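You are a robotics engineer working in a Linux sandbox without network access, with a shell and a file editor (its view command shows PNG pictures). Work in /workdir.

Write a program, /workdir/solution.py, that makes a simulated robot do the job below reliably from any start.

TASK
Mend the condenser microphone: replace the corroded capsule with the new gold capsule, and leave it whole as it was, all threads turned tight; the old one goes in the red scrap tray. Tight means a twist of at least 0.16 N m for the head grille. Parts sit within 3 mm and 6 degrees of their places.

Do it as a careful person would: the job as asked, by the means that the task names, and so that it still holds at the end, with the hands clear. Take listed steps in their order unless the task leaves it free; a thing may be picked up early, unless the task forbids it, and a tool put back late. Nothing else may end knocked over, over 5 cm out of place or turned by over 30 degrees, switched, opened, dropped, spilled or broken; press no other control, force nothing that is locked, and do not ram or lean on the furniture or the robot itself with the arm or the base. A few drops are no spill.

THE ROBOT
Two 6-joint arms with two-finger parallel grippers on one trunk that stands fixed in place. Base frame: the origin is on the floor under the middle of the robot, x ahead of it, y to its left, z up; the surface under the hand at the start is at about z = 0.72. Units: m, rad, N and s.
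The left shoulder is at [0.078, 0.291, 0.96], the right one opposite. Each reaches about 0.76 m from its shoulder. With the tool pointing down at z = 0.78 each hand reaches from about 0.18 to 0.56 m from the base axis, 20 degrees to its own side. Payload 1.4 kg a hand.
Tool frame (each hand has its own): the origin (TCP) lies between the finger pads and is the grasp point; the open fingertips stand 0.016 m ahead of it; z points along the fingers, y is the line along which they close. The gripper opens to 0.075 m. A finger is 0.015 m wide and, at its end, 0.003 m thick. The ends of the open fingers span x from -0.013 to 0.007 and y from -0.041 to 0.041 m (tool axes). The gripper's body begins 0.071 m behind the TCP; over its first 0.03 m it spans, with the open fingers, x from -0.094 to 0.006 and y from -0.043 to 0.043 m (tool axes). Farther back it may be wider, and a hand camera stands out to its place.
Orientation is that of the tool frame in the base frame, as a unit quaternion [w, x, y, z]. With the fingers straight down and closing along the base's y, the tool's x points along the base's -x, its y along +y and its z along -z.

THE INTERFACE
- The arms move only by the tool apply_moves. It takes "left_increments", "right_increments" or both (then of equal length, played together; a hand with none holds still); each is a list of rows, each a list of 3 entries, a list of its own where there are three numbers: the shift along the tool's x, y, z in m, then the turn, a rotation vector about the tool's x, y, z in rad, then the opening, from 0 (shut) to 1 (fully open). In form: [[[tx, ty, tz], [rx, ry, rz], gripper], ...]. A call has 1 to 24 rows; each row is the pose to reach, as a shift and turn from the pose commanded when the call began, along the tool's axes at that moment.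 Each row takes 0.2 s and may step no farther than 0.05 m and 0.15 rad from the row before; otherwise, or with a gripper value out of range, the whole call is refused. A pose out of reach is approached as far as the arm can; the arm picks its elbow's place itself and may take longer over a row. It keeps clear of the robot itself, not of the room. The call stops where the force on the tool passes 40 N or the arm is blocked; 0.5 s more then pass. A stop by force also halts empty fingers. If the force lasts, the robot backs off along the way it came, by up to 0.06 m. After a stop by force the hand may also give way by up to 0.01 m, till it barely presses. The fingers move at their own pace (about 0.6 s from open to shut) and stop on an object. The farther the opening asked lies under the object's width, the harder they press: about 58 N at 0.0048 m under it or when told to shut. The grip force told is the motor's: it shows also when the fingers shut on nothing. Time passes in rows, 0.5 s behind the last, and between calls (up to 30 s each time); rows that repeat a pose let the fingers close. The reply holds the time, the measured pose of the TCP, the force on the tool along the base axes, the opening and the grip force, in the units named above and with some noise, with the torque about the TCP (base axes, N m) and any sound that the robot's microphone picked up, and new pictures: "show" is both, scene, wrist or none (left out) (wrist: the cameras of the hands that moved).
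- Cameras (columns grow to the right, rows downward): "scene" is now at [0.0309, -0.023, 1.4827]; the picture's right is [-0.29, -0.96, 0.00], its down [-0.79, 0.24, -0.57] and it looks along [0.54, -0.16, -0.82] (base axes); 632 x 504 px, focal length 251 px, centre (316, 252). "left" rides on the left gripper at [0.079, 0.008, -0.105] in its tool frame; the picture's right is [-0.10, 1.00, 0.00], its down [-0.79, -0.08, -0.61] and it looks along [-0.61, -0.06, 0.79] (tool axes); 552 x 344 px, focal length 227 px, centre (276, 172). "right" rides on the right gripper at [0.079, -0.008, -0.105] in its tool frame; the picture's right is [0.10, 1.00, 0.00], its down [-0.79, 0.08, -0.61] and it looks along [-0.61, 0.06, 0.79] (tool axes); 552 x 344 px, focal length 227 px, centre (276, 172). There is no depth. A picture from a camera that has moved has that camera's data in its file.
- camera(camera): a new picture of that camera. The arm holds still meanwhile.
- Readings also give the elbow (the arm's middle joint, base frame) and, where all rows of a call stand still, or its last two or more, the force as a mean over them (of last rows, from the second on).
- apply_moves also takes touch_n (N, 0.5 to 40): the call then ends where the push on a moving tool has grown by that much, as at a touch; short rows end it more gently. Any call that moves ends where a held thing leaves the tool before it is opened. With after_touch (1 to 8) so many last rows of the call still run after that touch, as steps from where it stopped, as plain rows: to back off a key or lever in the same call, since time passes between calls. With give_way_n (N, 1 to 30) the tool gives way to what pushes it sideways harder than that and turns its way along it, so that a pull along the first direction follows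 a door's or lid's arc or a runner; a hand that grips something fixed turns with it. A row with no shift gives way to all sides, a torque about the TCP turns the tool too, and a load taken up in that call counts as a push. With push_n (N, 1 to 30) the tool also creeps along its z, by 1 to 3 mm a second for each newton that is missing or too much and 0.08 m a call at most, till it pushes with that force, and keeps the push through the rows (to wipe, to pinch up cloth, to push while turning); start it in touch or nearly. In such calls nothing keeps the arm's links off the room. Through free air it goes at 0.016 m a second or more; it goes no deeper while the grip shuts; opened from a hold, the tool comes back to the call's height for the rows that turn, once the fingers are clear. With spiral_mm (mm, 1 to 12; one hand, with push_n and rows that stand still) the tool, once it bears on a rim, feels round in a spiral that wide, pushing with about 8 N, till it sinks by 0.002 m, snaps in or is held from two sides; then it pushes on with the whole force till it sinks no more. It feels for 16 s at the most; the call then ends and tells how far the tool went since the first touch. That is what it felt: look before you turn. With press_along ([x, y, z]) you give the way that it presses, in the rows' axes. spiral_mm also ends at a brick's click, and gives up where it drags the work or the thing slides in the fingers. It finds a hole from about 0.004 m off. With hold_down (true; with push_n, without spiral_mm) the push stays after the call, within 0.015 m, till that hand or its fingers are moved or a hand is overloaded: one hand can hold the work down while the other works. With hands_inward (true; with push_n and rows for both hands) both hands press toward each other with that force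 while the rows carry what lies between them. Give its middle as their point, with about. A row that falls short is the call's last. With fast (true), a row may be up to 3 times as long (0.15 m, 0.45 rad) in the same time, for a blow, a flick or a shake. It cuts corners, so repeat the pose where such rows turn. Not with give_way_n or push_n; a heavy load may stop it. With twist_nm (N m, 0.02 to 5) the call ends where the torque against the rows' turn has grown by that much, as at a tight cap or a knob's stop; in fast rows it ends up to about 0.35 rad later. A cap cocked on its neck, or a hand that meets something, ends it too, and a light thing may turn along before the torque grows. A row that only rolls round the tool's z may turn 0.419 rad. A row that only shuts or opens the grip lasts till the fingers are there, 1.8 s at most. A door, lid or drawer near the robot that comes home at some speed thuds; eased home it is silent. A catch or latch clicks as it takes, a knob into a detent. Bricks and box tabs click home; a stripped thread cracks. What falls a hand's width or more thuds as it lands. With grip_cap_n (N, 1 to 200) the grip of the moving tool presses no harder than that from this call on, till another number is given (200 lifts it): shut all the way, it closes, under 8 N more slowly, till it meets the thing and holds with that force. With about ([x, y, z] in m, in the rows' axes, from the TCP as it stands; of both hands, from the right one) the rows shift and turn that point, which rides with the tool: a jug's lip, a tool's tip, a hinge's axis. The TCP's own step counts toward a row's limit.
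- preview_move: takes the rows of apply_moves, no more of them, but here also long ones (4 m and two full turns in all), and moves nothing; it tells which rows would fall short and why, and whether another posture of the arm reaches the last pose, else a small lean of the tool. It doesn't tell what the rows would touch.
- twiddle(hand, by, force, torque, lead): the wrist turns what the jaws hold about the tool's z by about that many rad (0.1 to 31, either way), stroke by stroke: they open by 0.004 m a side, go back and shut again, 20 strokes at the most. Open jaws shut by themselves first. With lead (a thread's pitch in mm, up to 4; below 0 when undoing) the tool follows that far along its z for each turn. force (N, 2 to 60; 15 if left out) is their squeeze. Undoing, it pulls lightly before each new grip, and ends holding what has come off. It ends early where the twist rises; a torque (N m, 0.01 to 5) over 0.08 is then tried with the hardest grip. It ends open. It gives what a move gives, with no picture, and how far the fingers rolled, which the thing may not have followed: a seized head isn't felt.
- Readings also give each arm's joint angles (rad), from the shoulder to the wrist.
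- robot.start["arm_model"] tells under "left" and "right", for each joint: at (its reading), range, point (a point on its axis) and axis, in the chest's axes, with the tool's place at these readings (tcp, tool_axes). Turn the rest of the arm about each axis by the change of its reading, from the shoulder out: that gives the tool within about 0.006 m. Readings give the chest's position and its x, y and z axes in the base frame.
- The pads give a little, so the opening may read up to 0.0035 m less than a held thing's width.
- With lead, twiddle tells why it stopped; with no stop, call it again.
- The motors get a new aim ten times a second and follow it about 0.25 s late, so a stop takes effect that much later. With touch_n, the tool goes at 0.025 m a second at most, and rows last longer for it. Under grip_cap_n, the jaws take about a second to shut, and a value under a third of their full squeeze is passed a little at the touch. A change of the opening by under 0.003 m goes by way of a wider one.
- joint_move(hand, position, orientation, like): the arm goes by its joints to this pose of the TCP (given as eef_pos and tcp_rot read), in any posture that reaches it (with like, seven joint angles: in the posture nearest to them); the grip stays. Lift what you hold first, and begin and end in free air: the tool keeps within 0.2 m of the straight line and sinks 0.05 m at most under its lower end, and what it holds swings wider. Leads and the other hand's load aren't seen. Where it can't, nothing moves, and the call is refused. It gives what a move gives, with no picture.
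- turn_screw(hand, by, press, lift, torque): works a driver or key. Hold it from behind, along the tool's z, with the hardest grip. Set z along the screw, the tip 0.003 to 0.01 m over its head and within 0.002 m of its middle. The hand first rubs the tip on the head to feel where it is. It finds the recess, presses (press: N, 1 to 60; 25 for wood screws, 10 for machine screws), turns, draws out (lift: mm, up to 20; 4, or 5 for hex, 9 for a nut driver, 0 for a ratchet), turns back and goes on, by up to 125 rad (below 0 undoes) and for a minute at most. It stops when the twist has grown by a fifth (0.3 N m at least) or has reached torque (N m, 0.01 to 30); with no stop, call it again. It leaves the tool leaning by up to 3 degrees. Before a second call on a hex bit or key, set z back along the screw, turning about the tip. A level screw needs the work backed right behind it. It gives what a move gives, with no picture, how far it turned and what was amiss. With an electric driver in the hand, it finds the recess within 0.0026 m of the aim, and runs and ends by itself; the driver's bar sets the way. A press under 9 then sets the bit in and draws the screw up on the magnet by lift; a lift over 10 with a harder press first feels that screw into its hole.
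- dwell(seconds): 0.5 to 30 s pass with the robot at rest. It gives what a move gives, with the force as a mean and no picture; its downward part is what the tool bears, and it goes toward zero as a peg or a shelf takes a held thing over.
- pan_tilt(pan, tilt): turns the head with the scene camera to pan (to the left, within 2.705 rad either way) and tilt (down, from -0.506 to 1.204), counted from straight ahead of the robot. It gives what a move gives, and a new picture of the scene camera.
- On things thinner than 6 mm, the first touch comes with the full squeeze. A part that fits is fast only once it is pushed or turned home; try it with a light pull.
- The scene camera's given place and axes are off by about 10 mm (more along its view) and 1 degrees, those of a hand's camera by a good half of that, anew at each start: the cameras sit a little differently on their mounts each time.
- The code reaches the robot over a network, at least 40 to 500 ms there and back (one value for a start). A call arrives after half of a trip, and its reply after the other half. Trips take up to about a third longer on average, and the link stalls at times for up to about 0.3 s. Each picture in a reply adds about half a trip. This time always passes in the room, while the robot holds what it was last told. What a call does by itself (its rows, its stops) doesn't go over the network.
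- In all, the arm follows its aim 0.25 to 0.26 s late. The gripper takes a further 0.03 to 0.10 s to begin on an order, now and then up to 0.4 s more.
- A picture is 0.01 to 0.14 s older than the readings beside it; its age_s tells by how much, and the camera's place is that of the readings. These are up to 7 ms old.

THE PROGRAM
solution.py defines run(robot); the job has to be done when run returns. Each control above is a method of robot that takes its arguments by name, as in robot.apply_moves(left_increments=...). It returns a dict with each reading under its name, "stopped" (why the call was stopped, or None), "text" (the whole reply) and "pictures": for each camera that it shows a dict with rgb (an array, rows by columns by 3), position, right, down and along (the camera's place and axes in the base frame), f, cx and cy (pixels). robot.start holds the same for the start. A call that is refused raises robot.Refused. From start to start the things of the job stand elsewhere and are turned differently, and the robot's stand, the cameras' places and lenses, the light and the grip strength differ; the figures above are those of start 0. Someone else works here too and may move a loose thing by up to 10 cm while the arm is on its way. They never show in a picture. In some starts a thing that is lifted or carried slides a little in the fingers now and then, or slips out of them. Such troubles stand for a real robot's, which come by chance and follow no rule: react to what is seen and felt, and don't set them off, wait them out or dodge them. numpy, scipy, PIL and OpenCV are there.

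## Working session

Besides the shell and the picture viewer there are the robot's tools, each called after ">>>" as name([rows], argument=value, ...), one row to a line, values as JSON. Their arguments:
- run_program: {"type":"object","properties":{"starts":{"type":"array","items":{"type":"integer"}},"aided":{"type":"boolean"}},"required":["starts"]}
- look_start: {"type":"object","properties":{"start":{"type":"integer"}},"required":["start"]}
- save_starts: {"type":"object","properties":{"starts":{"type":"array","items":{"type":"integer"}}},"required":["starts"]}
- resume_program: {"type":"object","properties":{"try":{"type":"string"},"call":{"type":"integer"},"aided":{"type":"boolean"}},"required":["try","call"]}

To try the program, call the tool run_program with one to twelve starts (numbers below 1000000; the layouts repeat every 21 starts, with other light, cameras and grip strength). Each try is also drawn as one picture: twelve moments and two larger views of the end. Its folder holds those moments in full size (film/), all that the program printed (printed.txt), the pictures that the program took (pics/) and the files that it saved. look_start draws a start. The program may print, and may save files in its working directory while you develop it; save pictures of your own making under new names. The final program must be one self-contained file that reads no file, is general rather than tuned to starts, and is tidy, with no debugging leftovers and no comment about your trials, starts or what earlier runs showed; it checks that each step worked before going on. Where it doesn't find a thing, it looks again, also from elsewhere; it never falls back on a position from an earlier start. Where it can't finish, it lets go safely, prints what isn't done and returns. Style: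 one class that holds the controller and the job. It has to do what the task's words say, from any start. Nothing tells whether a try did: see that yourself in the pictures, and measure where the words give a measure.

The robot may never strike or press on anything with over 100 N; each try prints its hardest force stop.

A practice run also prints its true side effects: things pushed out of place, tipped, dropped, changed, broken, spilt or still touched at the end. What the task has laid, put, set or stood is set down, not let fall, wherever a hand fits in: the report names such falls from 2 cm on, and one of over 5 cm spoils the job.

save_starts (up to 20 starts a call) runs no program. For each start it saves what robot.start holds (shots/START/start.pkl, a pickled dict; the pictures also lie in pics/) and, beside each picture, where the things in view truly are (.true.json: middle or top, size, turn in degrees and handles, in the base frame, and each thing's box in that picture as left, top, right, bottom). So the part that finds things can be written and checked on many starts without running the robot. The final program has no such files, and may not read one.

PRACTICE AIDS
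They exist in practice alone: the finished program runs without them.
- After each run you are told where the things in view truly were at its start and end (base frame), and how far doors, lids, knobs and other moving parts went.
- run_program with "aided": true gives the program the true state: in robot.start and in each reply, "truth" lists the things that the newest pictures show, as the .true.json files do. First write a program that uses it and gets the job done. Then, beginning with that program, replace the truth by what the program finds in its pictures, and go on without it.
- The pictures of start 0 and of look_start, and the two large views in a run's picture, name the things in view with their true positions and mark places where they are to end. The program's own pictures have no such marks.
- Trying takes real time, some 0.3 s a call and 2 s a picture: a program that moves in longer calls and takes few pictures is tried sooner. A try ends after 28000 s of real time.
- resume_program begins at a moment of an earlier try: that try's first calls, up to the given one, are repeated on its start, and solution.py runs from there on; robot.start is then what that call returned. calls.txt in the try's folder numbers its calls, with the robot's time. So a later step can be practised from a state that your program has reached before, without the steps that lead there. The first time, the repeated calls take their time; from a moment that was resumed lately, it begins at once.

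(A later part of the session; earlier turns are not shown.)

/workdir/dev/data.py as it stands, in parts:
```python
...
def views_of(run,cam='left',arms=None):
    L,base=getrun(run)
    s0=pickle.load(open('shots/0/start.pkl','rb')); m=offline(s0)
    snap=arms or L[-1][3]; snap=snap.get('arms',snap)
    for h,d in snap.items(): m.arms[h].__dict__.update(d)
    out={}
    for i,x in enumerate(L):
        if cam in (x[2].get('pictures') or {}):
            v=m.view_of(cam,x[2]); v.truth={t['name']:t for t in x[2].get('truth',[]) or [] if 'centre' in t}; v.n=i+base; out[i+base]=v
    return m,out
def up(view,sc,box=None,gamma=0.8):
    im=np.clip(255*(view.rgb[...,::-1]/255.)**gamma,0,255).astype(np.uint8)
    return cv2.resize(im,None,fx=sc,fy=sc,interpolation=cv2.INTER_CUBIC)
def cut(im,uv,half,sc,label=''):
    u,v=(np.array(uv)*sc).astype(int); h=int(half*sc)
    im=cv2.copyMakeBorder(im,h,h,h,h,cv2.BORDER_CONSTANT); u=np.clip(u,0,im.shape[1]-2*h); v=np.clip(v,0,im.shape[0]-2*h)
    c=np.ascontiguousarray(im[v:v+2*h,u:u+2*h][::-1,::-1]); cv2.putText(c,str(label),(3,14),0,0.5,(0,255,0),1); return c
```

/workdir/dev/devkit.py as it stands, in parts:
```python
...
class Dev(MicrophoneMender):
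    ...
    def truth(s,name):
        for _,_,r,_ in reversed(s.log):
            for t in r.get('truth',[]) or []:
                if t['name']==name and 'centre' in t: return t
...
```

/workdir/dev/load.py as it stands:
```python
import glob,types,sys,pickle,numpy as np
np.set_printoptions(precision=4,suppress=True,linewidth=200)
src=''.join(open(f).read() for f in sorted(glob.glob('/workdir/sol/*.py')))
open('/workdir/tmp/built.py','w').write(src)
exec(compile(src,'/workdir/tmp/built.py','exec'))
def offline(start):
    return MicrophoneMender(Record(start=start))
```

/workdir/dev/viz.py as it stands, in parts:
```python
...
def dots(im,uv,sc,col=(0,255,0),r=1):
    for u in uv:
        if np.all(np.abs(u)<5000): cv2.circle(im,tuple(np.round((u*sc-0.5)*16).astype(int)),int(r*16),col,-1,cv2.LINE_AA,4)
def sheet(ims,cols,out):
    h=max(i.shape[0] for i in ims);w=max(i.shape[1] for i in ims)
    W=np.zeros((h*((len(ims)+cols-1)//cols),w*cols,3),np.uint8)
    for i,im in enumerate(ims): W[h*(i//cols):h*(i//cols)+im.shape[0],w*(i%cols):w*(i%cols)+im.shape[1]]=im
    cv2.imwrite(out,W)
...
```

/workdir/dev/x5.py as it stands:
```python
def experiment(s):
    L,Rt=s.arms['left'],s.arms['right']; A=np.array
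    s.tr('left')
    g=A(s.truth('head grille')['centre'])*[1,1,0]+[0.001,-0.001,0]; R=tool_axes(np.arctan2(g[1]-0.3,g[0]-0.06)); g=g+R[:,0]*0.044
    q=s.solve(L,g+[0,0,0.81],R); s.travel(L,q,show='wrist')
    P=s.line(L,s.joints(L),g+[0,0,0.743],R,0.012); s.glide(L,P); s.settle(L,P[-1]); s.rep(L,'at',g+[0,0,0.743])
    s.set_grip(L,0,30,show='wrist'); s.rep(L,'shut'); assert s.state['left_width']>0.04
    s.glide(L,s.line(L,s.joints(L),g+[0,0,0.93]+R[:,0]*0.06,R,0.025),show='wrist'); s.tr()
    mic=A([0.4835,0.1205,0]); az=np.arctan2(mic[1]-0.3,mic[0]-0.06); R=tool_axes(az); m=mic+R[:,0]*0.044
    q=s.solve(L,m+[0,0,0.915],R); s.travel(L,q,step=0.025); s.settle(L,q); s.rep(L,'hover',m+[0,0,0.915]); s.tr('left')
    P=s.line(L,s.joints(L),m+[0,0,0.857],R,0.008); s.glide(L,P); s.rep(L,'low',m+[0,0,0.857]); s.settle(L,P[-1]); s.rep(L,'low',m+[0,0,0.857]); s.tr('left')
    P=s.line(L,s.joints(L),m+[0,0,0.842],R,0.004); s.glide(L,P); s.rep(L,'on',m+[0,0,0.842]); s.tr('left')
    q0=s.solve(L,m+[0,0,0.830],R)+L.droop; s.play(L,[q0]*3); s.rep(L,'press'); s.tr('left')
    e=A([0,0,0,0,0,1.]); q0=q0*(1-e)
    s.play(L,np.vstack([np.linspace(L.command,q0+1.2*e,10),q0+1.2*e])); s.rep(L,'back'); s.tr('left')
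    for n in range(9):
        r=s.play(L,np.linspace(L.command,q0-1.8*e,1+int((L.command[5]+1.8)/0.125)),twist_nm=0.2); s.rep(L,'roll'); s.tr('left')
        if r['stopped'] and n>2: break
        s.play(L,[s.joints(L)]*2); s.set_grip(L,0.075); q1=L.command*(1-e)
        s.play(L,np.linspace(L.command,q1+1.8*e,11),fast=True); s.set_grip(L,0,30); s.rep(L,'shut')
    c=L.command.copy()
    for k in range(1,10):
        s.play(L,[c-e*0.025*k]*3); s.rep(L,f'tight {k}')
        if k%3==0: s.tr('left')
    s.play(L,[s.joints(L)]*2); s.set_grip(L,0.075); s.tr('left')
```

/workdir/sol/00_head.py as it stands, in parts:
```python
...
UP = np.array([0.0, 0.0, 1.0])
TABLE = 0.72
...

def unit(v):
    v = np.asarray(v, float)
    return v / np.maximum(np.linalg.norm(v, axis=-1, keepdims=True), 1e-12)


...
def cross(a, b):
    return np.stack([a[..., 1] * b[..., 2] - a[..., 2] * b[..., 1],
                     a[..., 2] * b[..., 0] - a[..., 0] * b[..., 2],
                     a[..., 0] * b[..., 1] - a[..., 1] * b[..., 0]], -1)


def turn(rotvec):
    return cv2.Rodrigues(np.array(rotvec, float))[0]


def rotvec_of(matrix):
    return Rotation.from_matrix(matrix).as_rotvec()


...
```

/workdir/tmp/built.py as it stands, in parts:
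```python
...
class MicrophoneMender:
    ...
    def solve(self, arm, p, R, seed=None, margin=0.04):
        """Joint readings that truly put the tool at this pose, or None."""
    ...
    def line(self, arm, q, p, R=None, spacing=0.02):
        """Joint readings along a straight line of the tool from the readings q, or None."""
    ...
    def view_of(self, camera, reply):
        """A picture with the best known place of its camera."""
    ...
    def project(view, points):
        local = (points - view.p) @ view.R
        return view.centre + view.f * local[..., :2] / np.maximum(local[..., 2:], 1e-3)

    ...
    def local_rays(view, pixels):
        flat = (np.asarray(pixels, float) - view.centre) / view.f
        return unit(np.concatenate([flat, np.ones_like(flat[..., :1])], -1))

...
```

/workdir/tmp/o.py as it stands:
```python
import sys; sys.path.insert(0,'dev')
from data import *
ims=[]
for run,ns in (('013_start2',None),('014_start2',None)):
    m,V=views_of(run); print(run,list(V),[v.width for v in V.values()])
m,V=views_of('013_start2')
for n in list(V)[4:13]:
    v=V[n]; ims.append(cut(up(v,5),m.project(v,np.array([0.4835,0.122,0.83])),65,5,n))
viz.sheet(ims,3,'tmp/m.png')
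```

View /workdir/tmp/m.png

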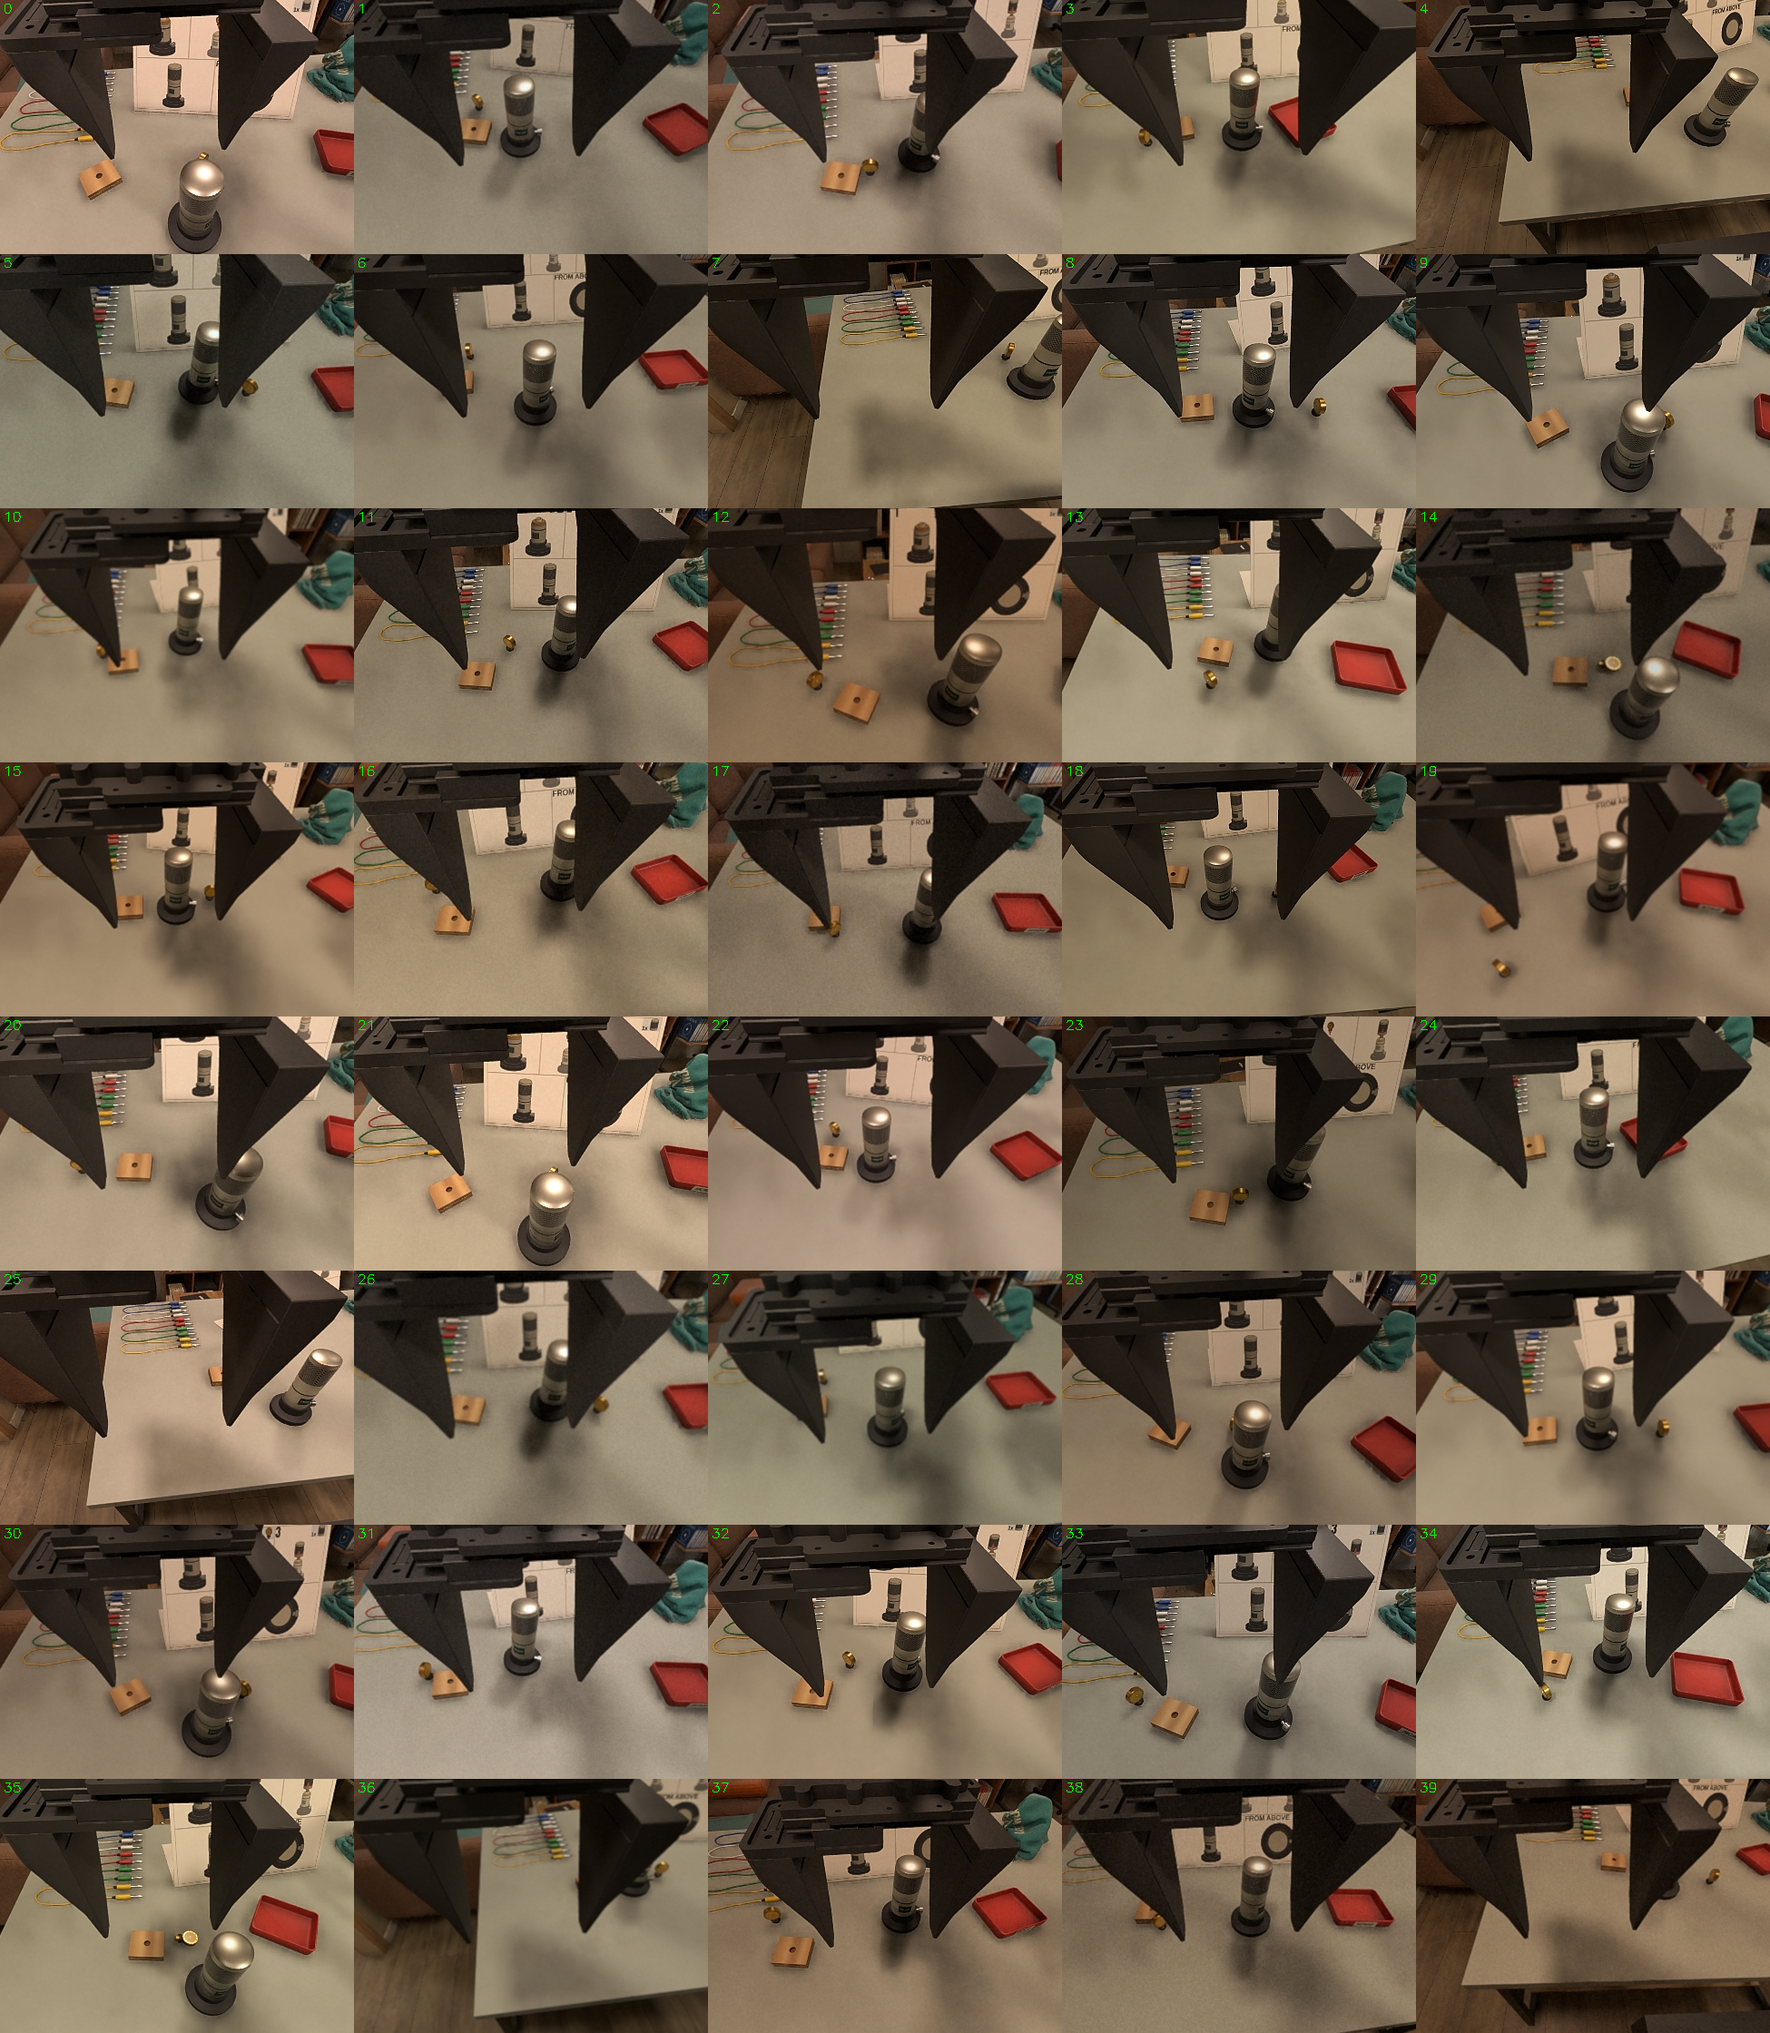

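```bash
cd /workdir; python - <<'E'
s=open('dev/data.py').read()
s=s.replace("""        if cam in (x[2].get('pictures') or {}):
            v=m.view_of(cam,x[2]);""","""        if 'left_eef_pos' in x[2]: last=x[2]
        if cam in (x[2].get('pictures') or {}) and 'last' in dir():
            v=m.view_of(cam,{**last,**x[2]});""")
open('dev/data.py','w').write(s)
E
python tmp/o.py
```

```text
013_start2 [88, 90, 91, 92, 93, 95, 96, 102, 104, 109, 111, 115, 123, 125, 129, 136, 138, 142] [0.075, 0.075, 0.075, 0.0491, 0.0491, 0.0491, 0.0328, 0.0328, 0.0328, 0.0328, 0.0328, 0.033, 0.0328, 0.0328, 0.0328, 0.0326, 0.0326, 0.0326]
014_start2 [104, 112, 122, 131, 139, 149, 157, 165] [0.0328, 0.0323, 0.0323, 0.0323, 0.0323, 0.0321, 0.0321, 0.0321]
```

View /workdir/tmp/m.png

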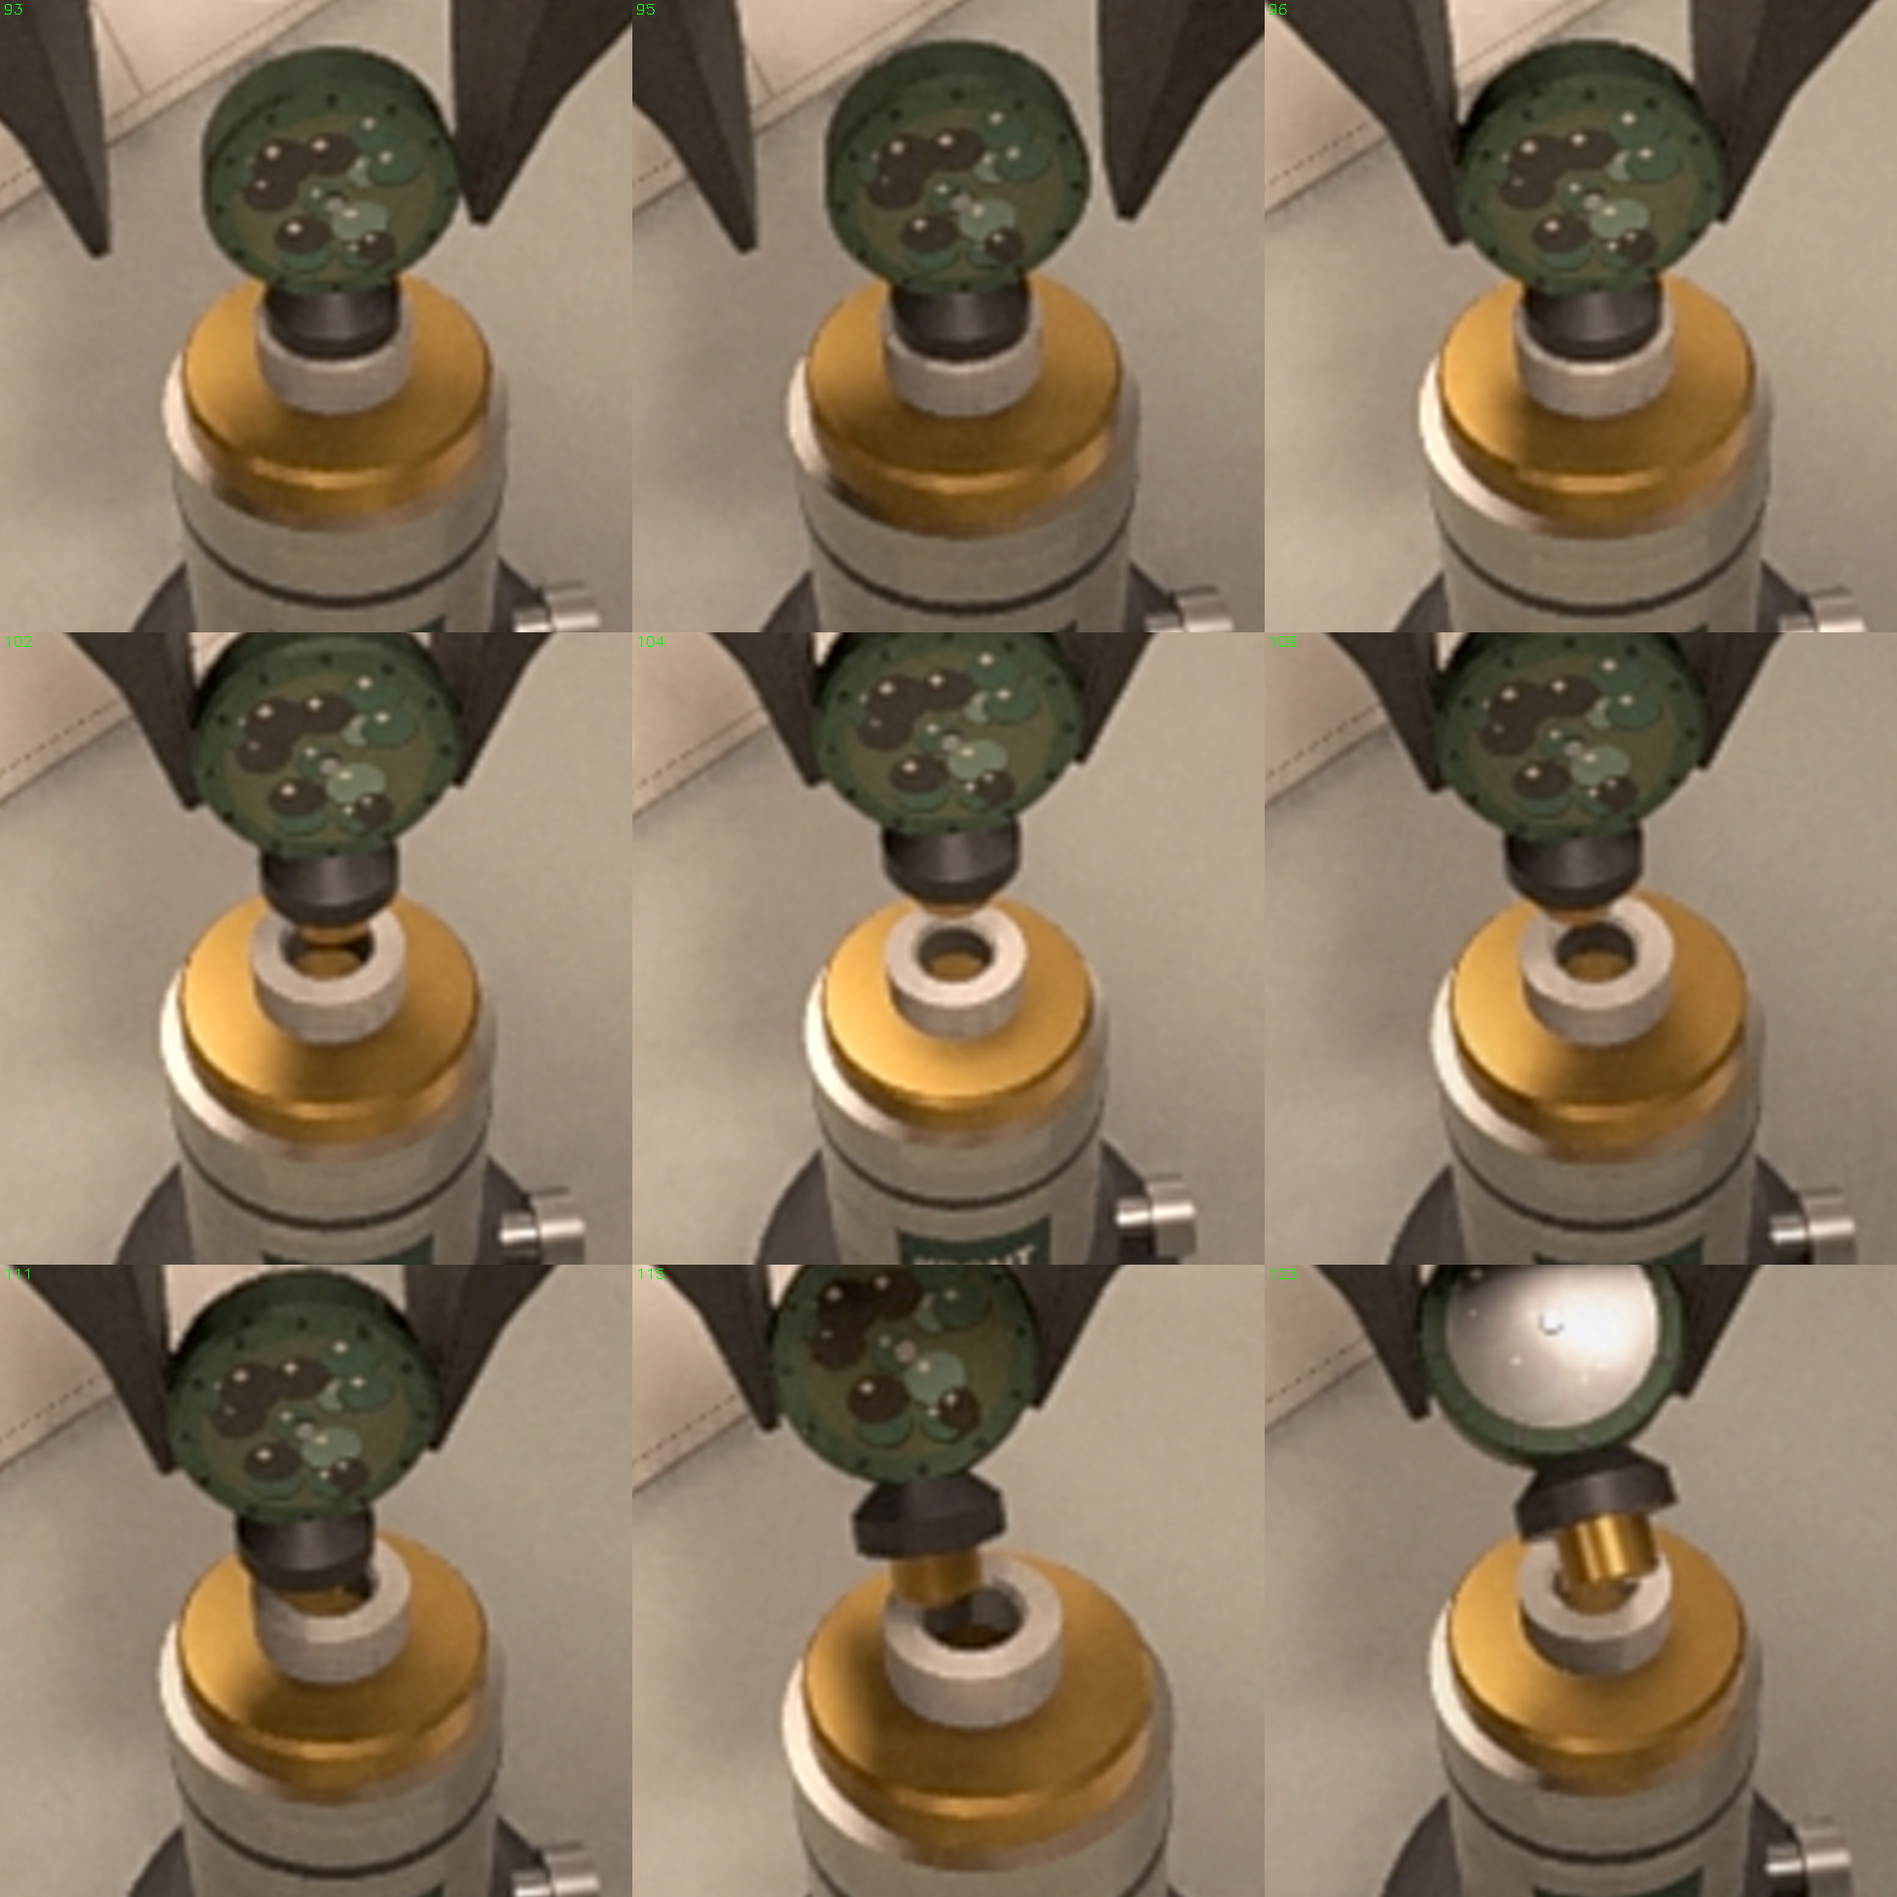

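```bash
cd /workdir; cat > tmp/o.py <<'E'
import sys; sys.path.insert(0,'dev')
from data import *
ims=[]
F=np.array([(0.005,0,0.016),(0.005,0.003,0.016),(-0.003,0,0.016),(0.006,0.005,-0.015),(0.006,0.014,-0.07),(-0.094,0,-0.07),(-0.02,0,-0.003)])
for run,n in (('013_start2',90),('013_start2',104),('016_start2',124),('016_start2',120)):
    m,V=views_of(run); v=V[n]; im=up(v,2,gamma=0.5)
    for sg in (1,-1):
        P=(F+[0,v.width/2,0])*[1,sg,1]; uv=m.project(v,v.tool_p+P@v.tool_R.T); viz.dots(im,uv,2,r=2)
        h=cv2.convexHull(uv.astype(np.float32))[:,0]; viz.line(im,np.vstack([h,h[:1]]),2)
    ims.append(im[::-1,::-1])
viz.sheet(ims,2,'tmp/m.png')
E
python tmp/o.py
```

```text
(no output)
```

View /workdir/tmp/m.png

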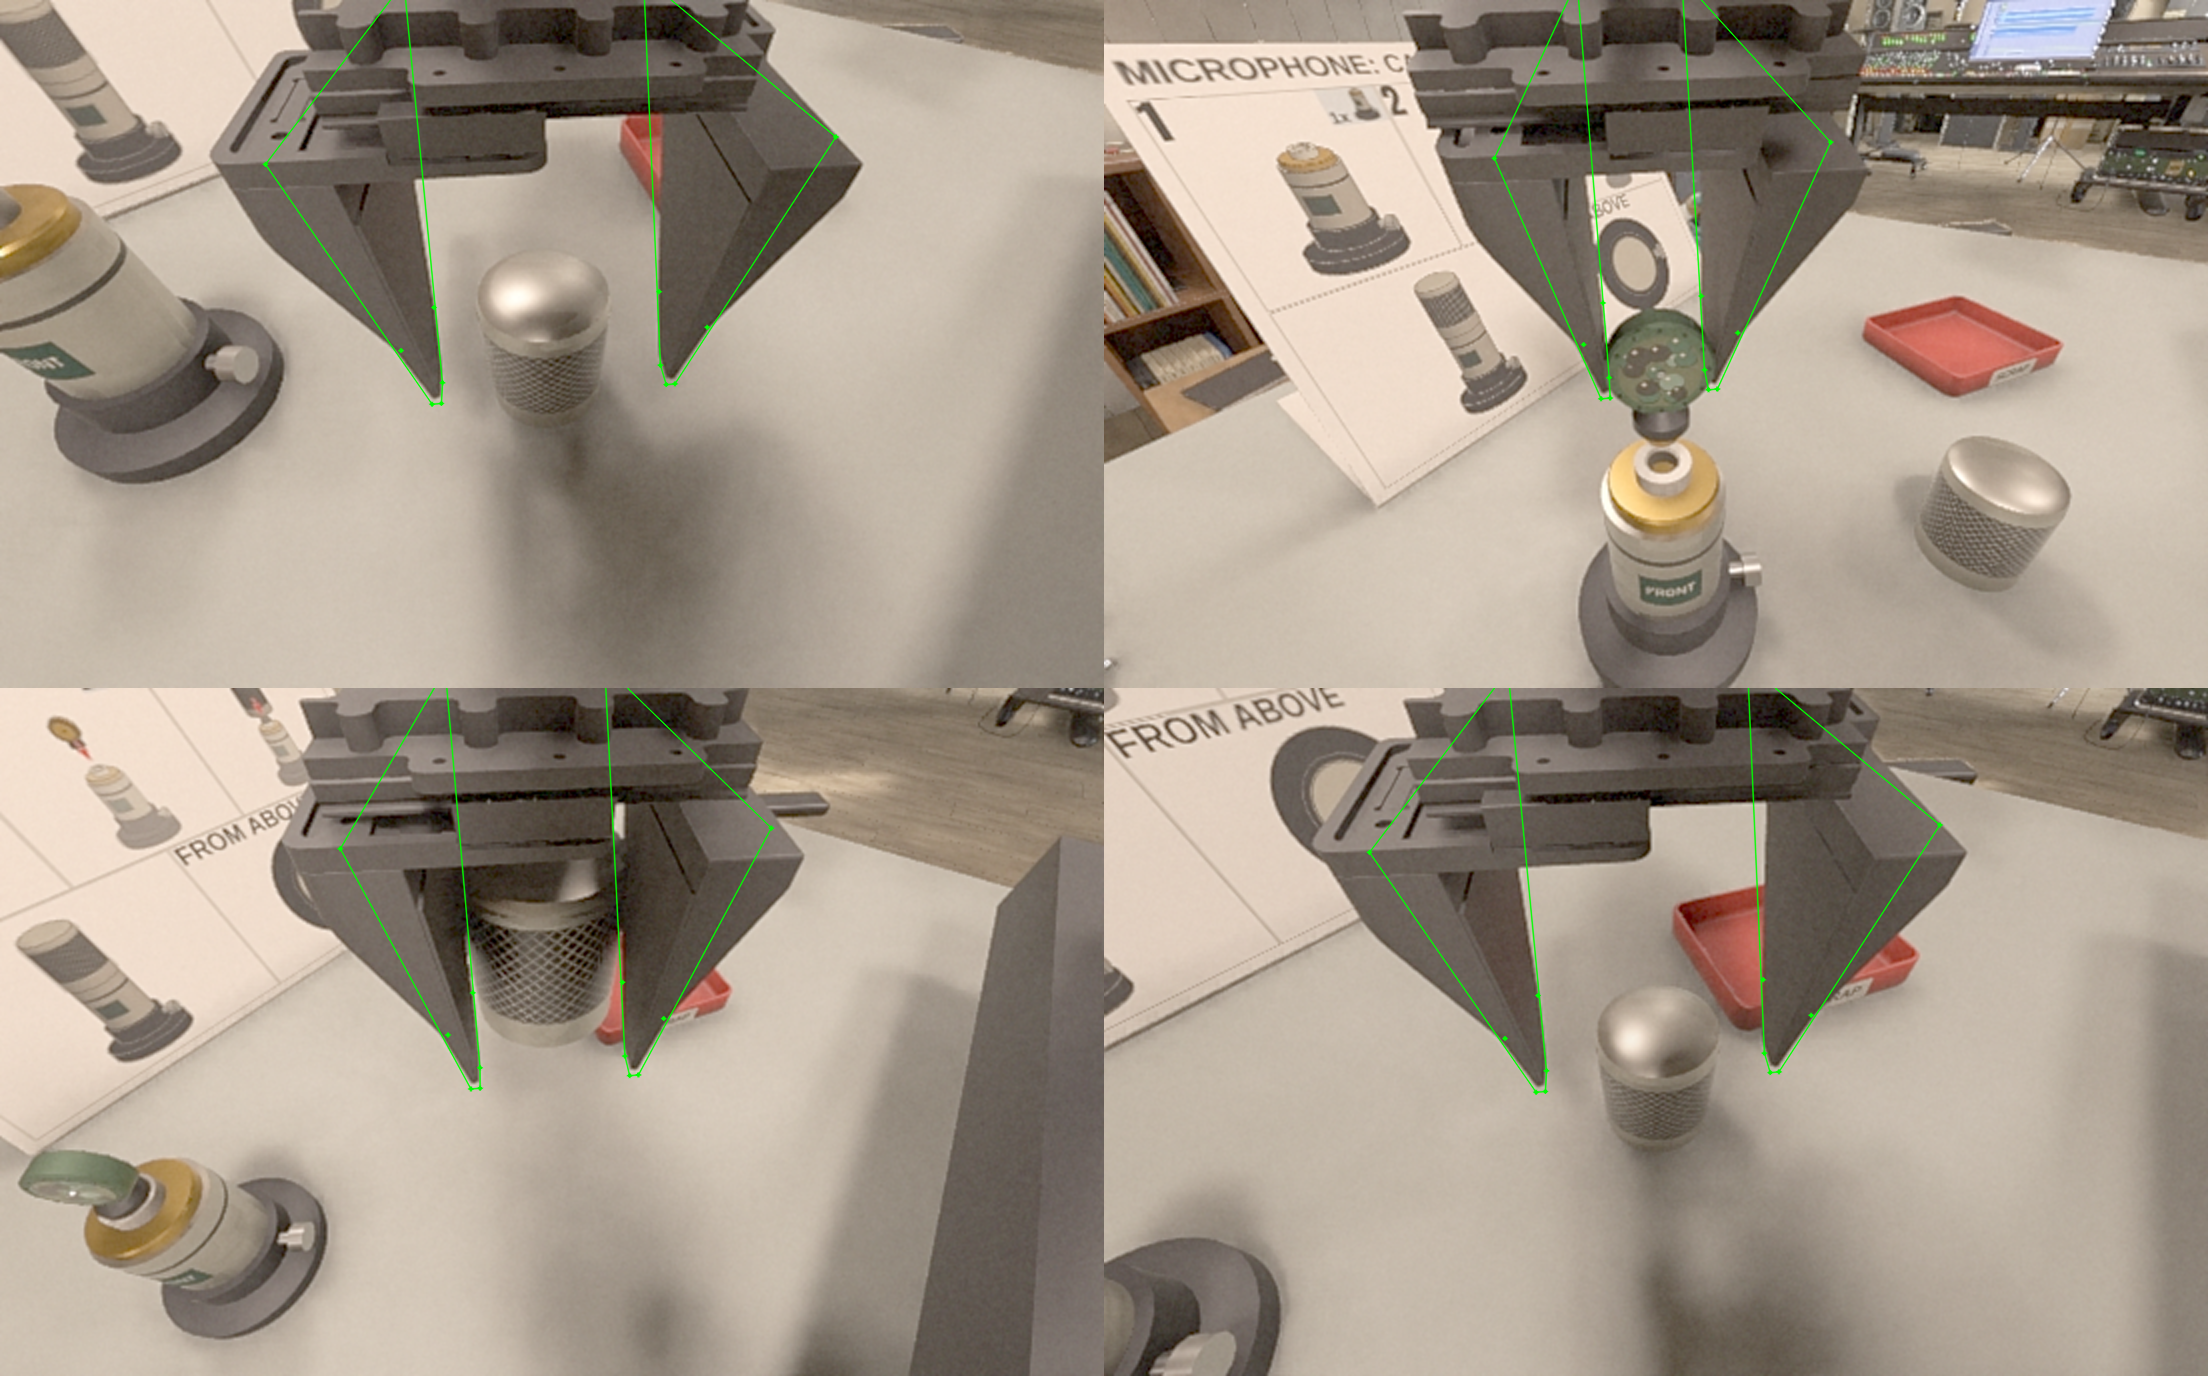

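```bash
cd /workdir; python - <<'E'
s=open('sol/00_head.py').read()
s=s.replace('''

def unit(v):''','''
# Outline of one finger, y counted from its pad, and of the gripper's body (tool axes).
FINGER = np.array([(0.005, 0, 0.016), (0.005, 0.003, 0.016), (-0.003, 0, 0.016), (0.006, 0.017, -0.045),
                   (0.006, 0.028, -0.066), (-0.02, 0, -0.003), (-0.094, 0, -0.07)])
PALM = np.array([(x, y, z) for x in (-0.094, 0.008) for y in (-0.046, 0.046) for z in (-0.11, -0.063)])

# Brightness and yellowness of the surfaces, the table's being (1, 0).
TONES = dict(table=(1.0, 0.0), black=(0.33, 0.0), green=(0.36, 0.0), mesh=(0.5, 0.0), steel=(0.85, 0.0),
             white=(1.05, 0.0), gold=(0.75, 0.7), hole=(0.45, 0.1))
# Things are made of frustums: surface, radius at each end, and the ends (a number is a height on the axis).
BODY = [("black", 0.046, 0.046, 0.0, 0.012), ("black", 0.031, 0.031, 0.012, 0.028),
        ("steel", 0.0265, 0.0265, 0.028, 0.098), ("black", 0.0268, 0.0268, 0.082, 0.084),
        ("gold", 0.0235, 0.0235, 0.098, 0.106), ("white", 0.011, 0.011, 0.106, 0.113),
        ("hole", 0.006, 0.006, 0.113, 0.1131)]
GRILLE = [("steel", 0.027, 0.027, -0.0335, -0.0235), ("mesh", 0.0262, 0.0262, -0.0235, 0.0165),
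          ("steel", 0.027, 0.027, 0.0165, 0.0235), ("steel", 0.027, 0.012, 0.0235, 0.0335)]
STEM = [("gold", 0.005, 0.005, -0.032, -0.025), ("black", 0.01, 0.01, -0.025, -0.0215),
        ("black", 0.01, 0.005, -0.0215, -0.015)]
DISC = (0.017, 0.017, (0, -0.006, 0), (0, 0.006, 0))


def unit(v):''')
open('sol/00_head.py','w').write(s)
E
cat > sol/40_fit.py <<'E'

    # ------------------------------------------------------------------ fitting shapes to pictures

    @staticmethod
    def make_shape(frustums):
        surfaces, first, last, *ends = zip(*frustums)
        start, end = (np.array([UP * spot if np.isscalar(spot) else spot for spot in spots]) for spots in ends)
        length = np.linalg.norm(end - start, axis=1)
        return Record(start=start, axis=unit(end - start), length=length, radius=np.array(first),
                      slope=(np.array(last) - first) / length, tone=np.array([TONES[name] for name in surfaces]))

    def develop(self, view):
        """Add to a view its colours relative to the table's, their gradients, and where the hand hides it."""
        height, width = view.rgb.shape[:2]

        def distance_from(*solids):
            mask = np.ones((height, width), np.uint8)
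            for corners in solids:
                pixels = self.project(view, view.tool_p + corners @ view.tool_R.T) - 0.5
                cv2.fillConvexPoly(mask, cv2.convexHull(np.round(pixels).astype(np.int32)), 0)
            return cv2.distanceTransform(mask, cv2.DIST_L2, 3) - cv2.distanceTransform(1 - mask, cv2.DIST_L2, 3)

        finger = FINGER + [0, view.width / 2, 0]
        view.off_palm = distance_from(PALM)
        view.off_hand = distance_from(PALM, finger, finger * [1, -1, 1])
        spots = np.array([(x, y, TABLE) for x in np.arange(0.22, 0.6, 0.01) for y in np.arange(-0.45, 0.5, 0.01)])
        pixels = self.project(view, spots)
        colours = self.sample(view.rgb, pixels)[self.sample(view.off_hand, pixels) > 3]
        table = np.median(colours if len(colours) > 50 else view.rgb[view.off_hand > 3], axis=0)
        view.colour = cv2.GaussianBlur((view.rgb / np.maximum(table, 5)).astype(np.float32), (0, 0), 0.6)
        tones = view.colour @ np.float32([[1 / 3, 1], [1 / 3, 0], [1 / 3, -1]])
        view.slopes = np.dstack([cv2.Scharr(tones, -1, 1, 0, scale=1 / 32), cv2.Scharr(tones, -1, 0, 1, scale=1 / 32)])
        view.soft_slopes = cv2.GaussianBlur(view.slopes, (0, 0), 1.3)
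        return view

    @staticmethod
    def sample(image, pixels):
        """The image's values at these places; 0 outside it."""
        flat = np.clip(pixels.reshape(-1, 2) - 0.5, -9, 9999).astype(np.float32)
        grid = np.pad(flat, ((0, 1024 - len(flat) % 1024), (0, 0))).reshape(-1, 1024, 2)
        values = cv2.remap(image, grid, None, cv2.INTER_LINEAR).reshape(-1, *image.shape[2:])
        return values[:len(flat)].reshape(pixels.shape[:-1] + image.shape[2:])

    @staticmethod
    def cast(things, eye, rays):
        """Distance and tone of the first surface that each ray meets (inf and the table's if none)."""
        depths, tones = [np.full((len(rays), 1), 9.0)], [[TONES["table"]]]
        for thing in things:
            shape = thing.shape
            origin, way = (eye - thing.p) @ thing.R - shape.start, rays @ thing.R
            level, climb = (origin * shape.axis).sum(1), way @ shape.axis.T + 1e-9
            radius, flare = shape.radius + shape.slope * level, shape.slope * climb
            a = 1 - climb ** 2 - flare ** 2 + 1e-9
            b = way @ origin.T - level * climb - radius * flare
            c = (origin ** 2).sum(1) - level ** 2 - radius ** 2
            t = np.array([(-b - np.sqrt(np.maximum(b * b - a * c, 0))) / a, -level / climb, (shape.length - level) / climb])
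            inside = (t > 0) & (np.abs(level + t * climb - shape.length / 2) < shape.length / 2 + 1e-6)
            depths.append(np.where(inside & ((a * t + 2 * b) * t + c < 1e-9), t, np.inf).min(0))
            tones.append(shape.tone)
        depths = np.hstack(depths)
        return depths.min(1), np.vstack(tones)[depths.argmin(1)]

    def outline(self, view, thing, others, spacing=2.0):
        """The visible edges of a thing: points in its own frame, their normals and the contrast across them."""
        shape, eye = thing.shape, (view.p - thing.p) @ thing.R
        points, tangents = [], []
        for start, axis, length, radius, slope in zip(shape.start, shape.axis, shape.length, shape.radius, shape.slope):
            level = (eye - start) @ axis
            toward = eye - start - level * axis + 1e-7
            u, v = unit(toward), unit(cross(axis, toward))
            pitch = spacing * np.linalg.norm(eye - start) / view.f
            for s in (0, length):
                count = 6 + int(2 * np.pi * (radius + slope * s) / pitch)
                angle = np.arange(count)[:, None] * 2 * np.pi / count
                points.append(start + s * axis + (radius + slope * s) * (np.cos(angle) * u + np.sin(angle) * v))
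                tangents.append(np.cos(angle) * v - np.sin(angle) * u)
            cosine = (radius + slope * level) / np.linalg.norm(toward)
            for side in (-1, 1) if abs(cosine) < 1 else ():
                out = cosine * u + side * np.sqrt(1 - cosine ** 2) * v
                s = np.arange(pitch / 2, length, pitch)[:, None]
                points.append(start + s * axis + (radius + slope * s) * out)
                tangents.append(np.tile(axis + slope * out, (len(s), 1)))
        points, tangents = np.vstack(points), np.vstack(tangents)
        spots = thing.p + points @ thing.R.T
        pixels = self.project(view, spots)
        along = unit(self.project(view, spots + 1e-4 * tangents @ thing.R.T) - pixels)
        normals = along[:, ::-1] * [1, -1]
        probes = np.vstack([pixels - 0.6 * normals, pixels, pixels + 0.6 * normals])
        depth, tone = self.cast([thing, *others], view.p, self.local_rays(view, probes) @ view.R.T)
        depth, tone = depth.reshape(3, -1), tone.reshape(3, -1, 2)
        off_hand = self.sample(view.off_hand, pixels)
        in_tool = (spots - view.tool_p) @ view.tool_R
        before_finger = (off_hand < -3) & (np.abs(in_tool[:, 1]) < view.width / 2) & (in_tool[:, 2] < 0.04)
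        tone[(depth > 8) & before_finger] = TONES["black"]
        contrast = tone[2] - tone[0]
        contrast[:, 0] *= np.where(np.abs(contrast[:, 1]) > 0.3, 0.3, 1)
        size = np.linalg.norm(contrast, axis=1)
        keep = ((depth[1] > np.linalg.norm(spots - view.p, axis=1) - 0.0015) & (size > 0.25)
                & ((off_hand > 2.5) | before_finger) & (self.sample(view.off_palm, pixels) > 2.5))
        probe = (normals[:, :, None] * unit(contrast)[:, None, :]).reshape(-1, 4)
        return Record(points=points[keep], normals=normals[keep], probe=probe[keep],
                      weight=np.minimum(size[keep] / 0.6, 1))

    def find_edges(self, view, edges, pixels, reach):
        """How far along its normal the picture's edge lies from each point, and how clear it is (0 to 1)."""
        offsets = np.arange(-reach - 0.5, reach + 0.6, 0.5)
        normals = edges.normals[:, None, None]
        grid = pixels[:, None, None] + offsets[:, None, None] * normals + np.arange(-2, 3)[:, None] * normals[..., ::-1] * [1, -1]
        slope = (self.sample(view.slopes, grid).mean(2) * edges.probe[:, None]).sum(2)
        middle = slope[:, 1:-1]
        peaks = np.where((middle >= slope[:, :-2]) & (middle > slope[:, 2:]), middle, 0)
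        best = (peaks * np.exp(-(offsets[1:-1] / reach) ** 2)).argmax(1)
        rows = np.arange(len(best))
        left, top, right = (slope[rows, best + k] for k in range(3))
        shift = np.clip((right - left) / np.maximum(2 * top - left - right, 1e-6) / 4, -0.25, 0.25)
        return offsets[best + 1] + shift, np.clip((peaks[rows, best] - 0.02) / 0.04, 0, 1)

    def fit(self, thing, views, slack, others=(), reaches=(5, 3, 2, 2)):
        """A copy of the thing moved onto its edges in the views; slack is the doubt in its place and turn."""
        thing = Record(**vars(thing))
        p0, R0, slack = thing.p, thing.R, np.asarray(slack)
        for reach in reaches:
            found = []
            for view in views:
                edges = self.outline(view, thing, others)
                if len(edges.points):
                    pixels = self.project(view, thing.p + edges.points @ thing.R.T)
                    offset, clarity = self.find_edges(view, edges, pixels, reach)
                    found.append((view, edges, (pixels * edges.normals).sum(1) + offset, clarity))
            thing.support, thing.seen = 0.0, sum(edges.weight.sum() for _, edges, _, _ in found)
            for _ in range(4 if found else 0):
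                normal = np.diag(slack ** -2.0)
                pull = normal @ np.r_[p0 - thing.p, rotvec_of(R0 @ thing.R.T)]
                thing.support = 0.0
                for view, edges, target, clarity in found:
                    arms = edges.points @ thing.R.T
                    local = (thing.p + arms - view.p) @ view.R
                    flat = (local[:, :2] / local[:, 2:] * edges.normals).sum(1)
                    miss = target - edges.normals @ view.centre - view.f * flat
                    by_shift = view.f / local[:, 2:] * np.c_[edges.normals, -flat] @ view.R.T
                    J = np.c_[by_shift, cross(arms, by_shift)]
                    weight = edges.weight * clarity / (1 + (miss / (0.35 * reach)) ** 2) ** 2
                    normal, pull = normal + J.T @ (J * weight[:, None]), pull + J.T @ (weight * miss)
                    thing.support += (edges.weight * clarity)[np.abs(miss) < 1.2].sum() / (thing.seen + 5)
                step = np.linalg.solve(normal, pull)
                thing.p, thing.R = thing.p + step[:3], turn(step[3:]) @ thing.R
        return thing

    def slide(self, thing, views, shifts, others=()):
        """The shift that lays the thing's edges best on the views', and a score for it."""
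        scores, total = np.zeros(len(shifts)), 5.0
        for view in views:
            edges = self.outline(view, thing, others, spacing=3.0)
            pixels = self.project(view, (thing.p + edges.points @ thing.R.T) + shifts[:, None])
            slope = (self.sample(view.soft_slopes, pixels) * edges.probe).sum(2)
            scores += np.clip(slope / 0.08, -0.5, 1) * (self.sample(view.off_hand, pixels) > 2) @ edges.weight
            total += edges.weight.sum()
        return shifts[scores.argmax()], scores.max() / total
E
cat >> dev/data.py <<'E'
def Rz(a): return turn([0,0,a])
def draw(m,v,things,sc=4,gamma=0.7,res=False):
    im=up(v,sc,gamma=gamma)
    for t in things:
        e=m.outline(v,t,[o for o in things if o is not t])
        if not len(e.points): continue
        px=m.project(v,t.p+e.points@t.R.T); off,cl=m.find_edges(v,e,px,2)
        ok=(cl>0.5)&(np.abs(off)<1.2)
        viz.dots(im,px[ok],sc,(0,255,0),1); viz.dots(im,px[~ok],sc,(255,0,255),1)
    return im
E
cat > tmp/o.py <<'E'
import sys,time; sys.path.insert(0,'dev')
from data import *
ims=[]
m,V=views_of('013_start2')
mic=Record(shape=m.make_shape(BODY),p=np.array([0.4835,0.122,0.72]),R=np.eye(3))
cap=Record(shape=m.make_shape(STEM+[('green',)+DISC]),p=np.array([0.4835,0.122,0.858]),R=Rz(np.radians(-139)))
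gr=Record(shape=m.make_shape(GRILLE),p=np.array(V[90].truth['head grille']['centre']),R=np.eye(3))
for n,t,h in ((90,gr,55),(91,gr,55),(92,mic,80),(95,mic,80),(95,cap,45),(88,gr,80)):
    v=m.develop(V[n]); t0=time.time()
    f=m.fit(t,[v],[0.01,0.01,0.003,0.003,0.003,0.1],[o for o in (mic,cap) if o is not t]); print(n,f.p,f.support,f.seen,time.time()-t0)
    ims.append(cut(draw(m,v,[f]+[o for o in (mic,cap) if o is not t],360/h),m.project(v,t.p+(0.07*UP if t is mic else 0)),h,360/h,n))
viz.sheet(ims,3,'tmp/m.png')
E
python tmp/o.py
```

```text
90 [ 0.3551 -0.0087  0.757 ] 0.5217681964145584 72.83333333333334 0.02806258201599121
91 [ 0.3594 -0.011   0.7537] 0.36798088410991636 64.74999999999999 0.02270197868347168
92 [0.4816 0.1201 0.7177] 0.7286888903298558 291.40000000000003 0.03394579887390137
95 [0.4817 0.1195 0.7164] 0.6147227224507548 374.1333333333334 0.04100155830383301
95 [0.4841 0.1186 0.8528] 0.8543368153201351 114.0 0.01981210708618164
88 [ 0.3594 -0.0074  0.7549] 0.1681523824217198 91.66666666666667 0.03128170967102051
```

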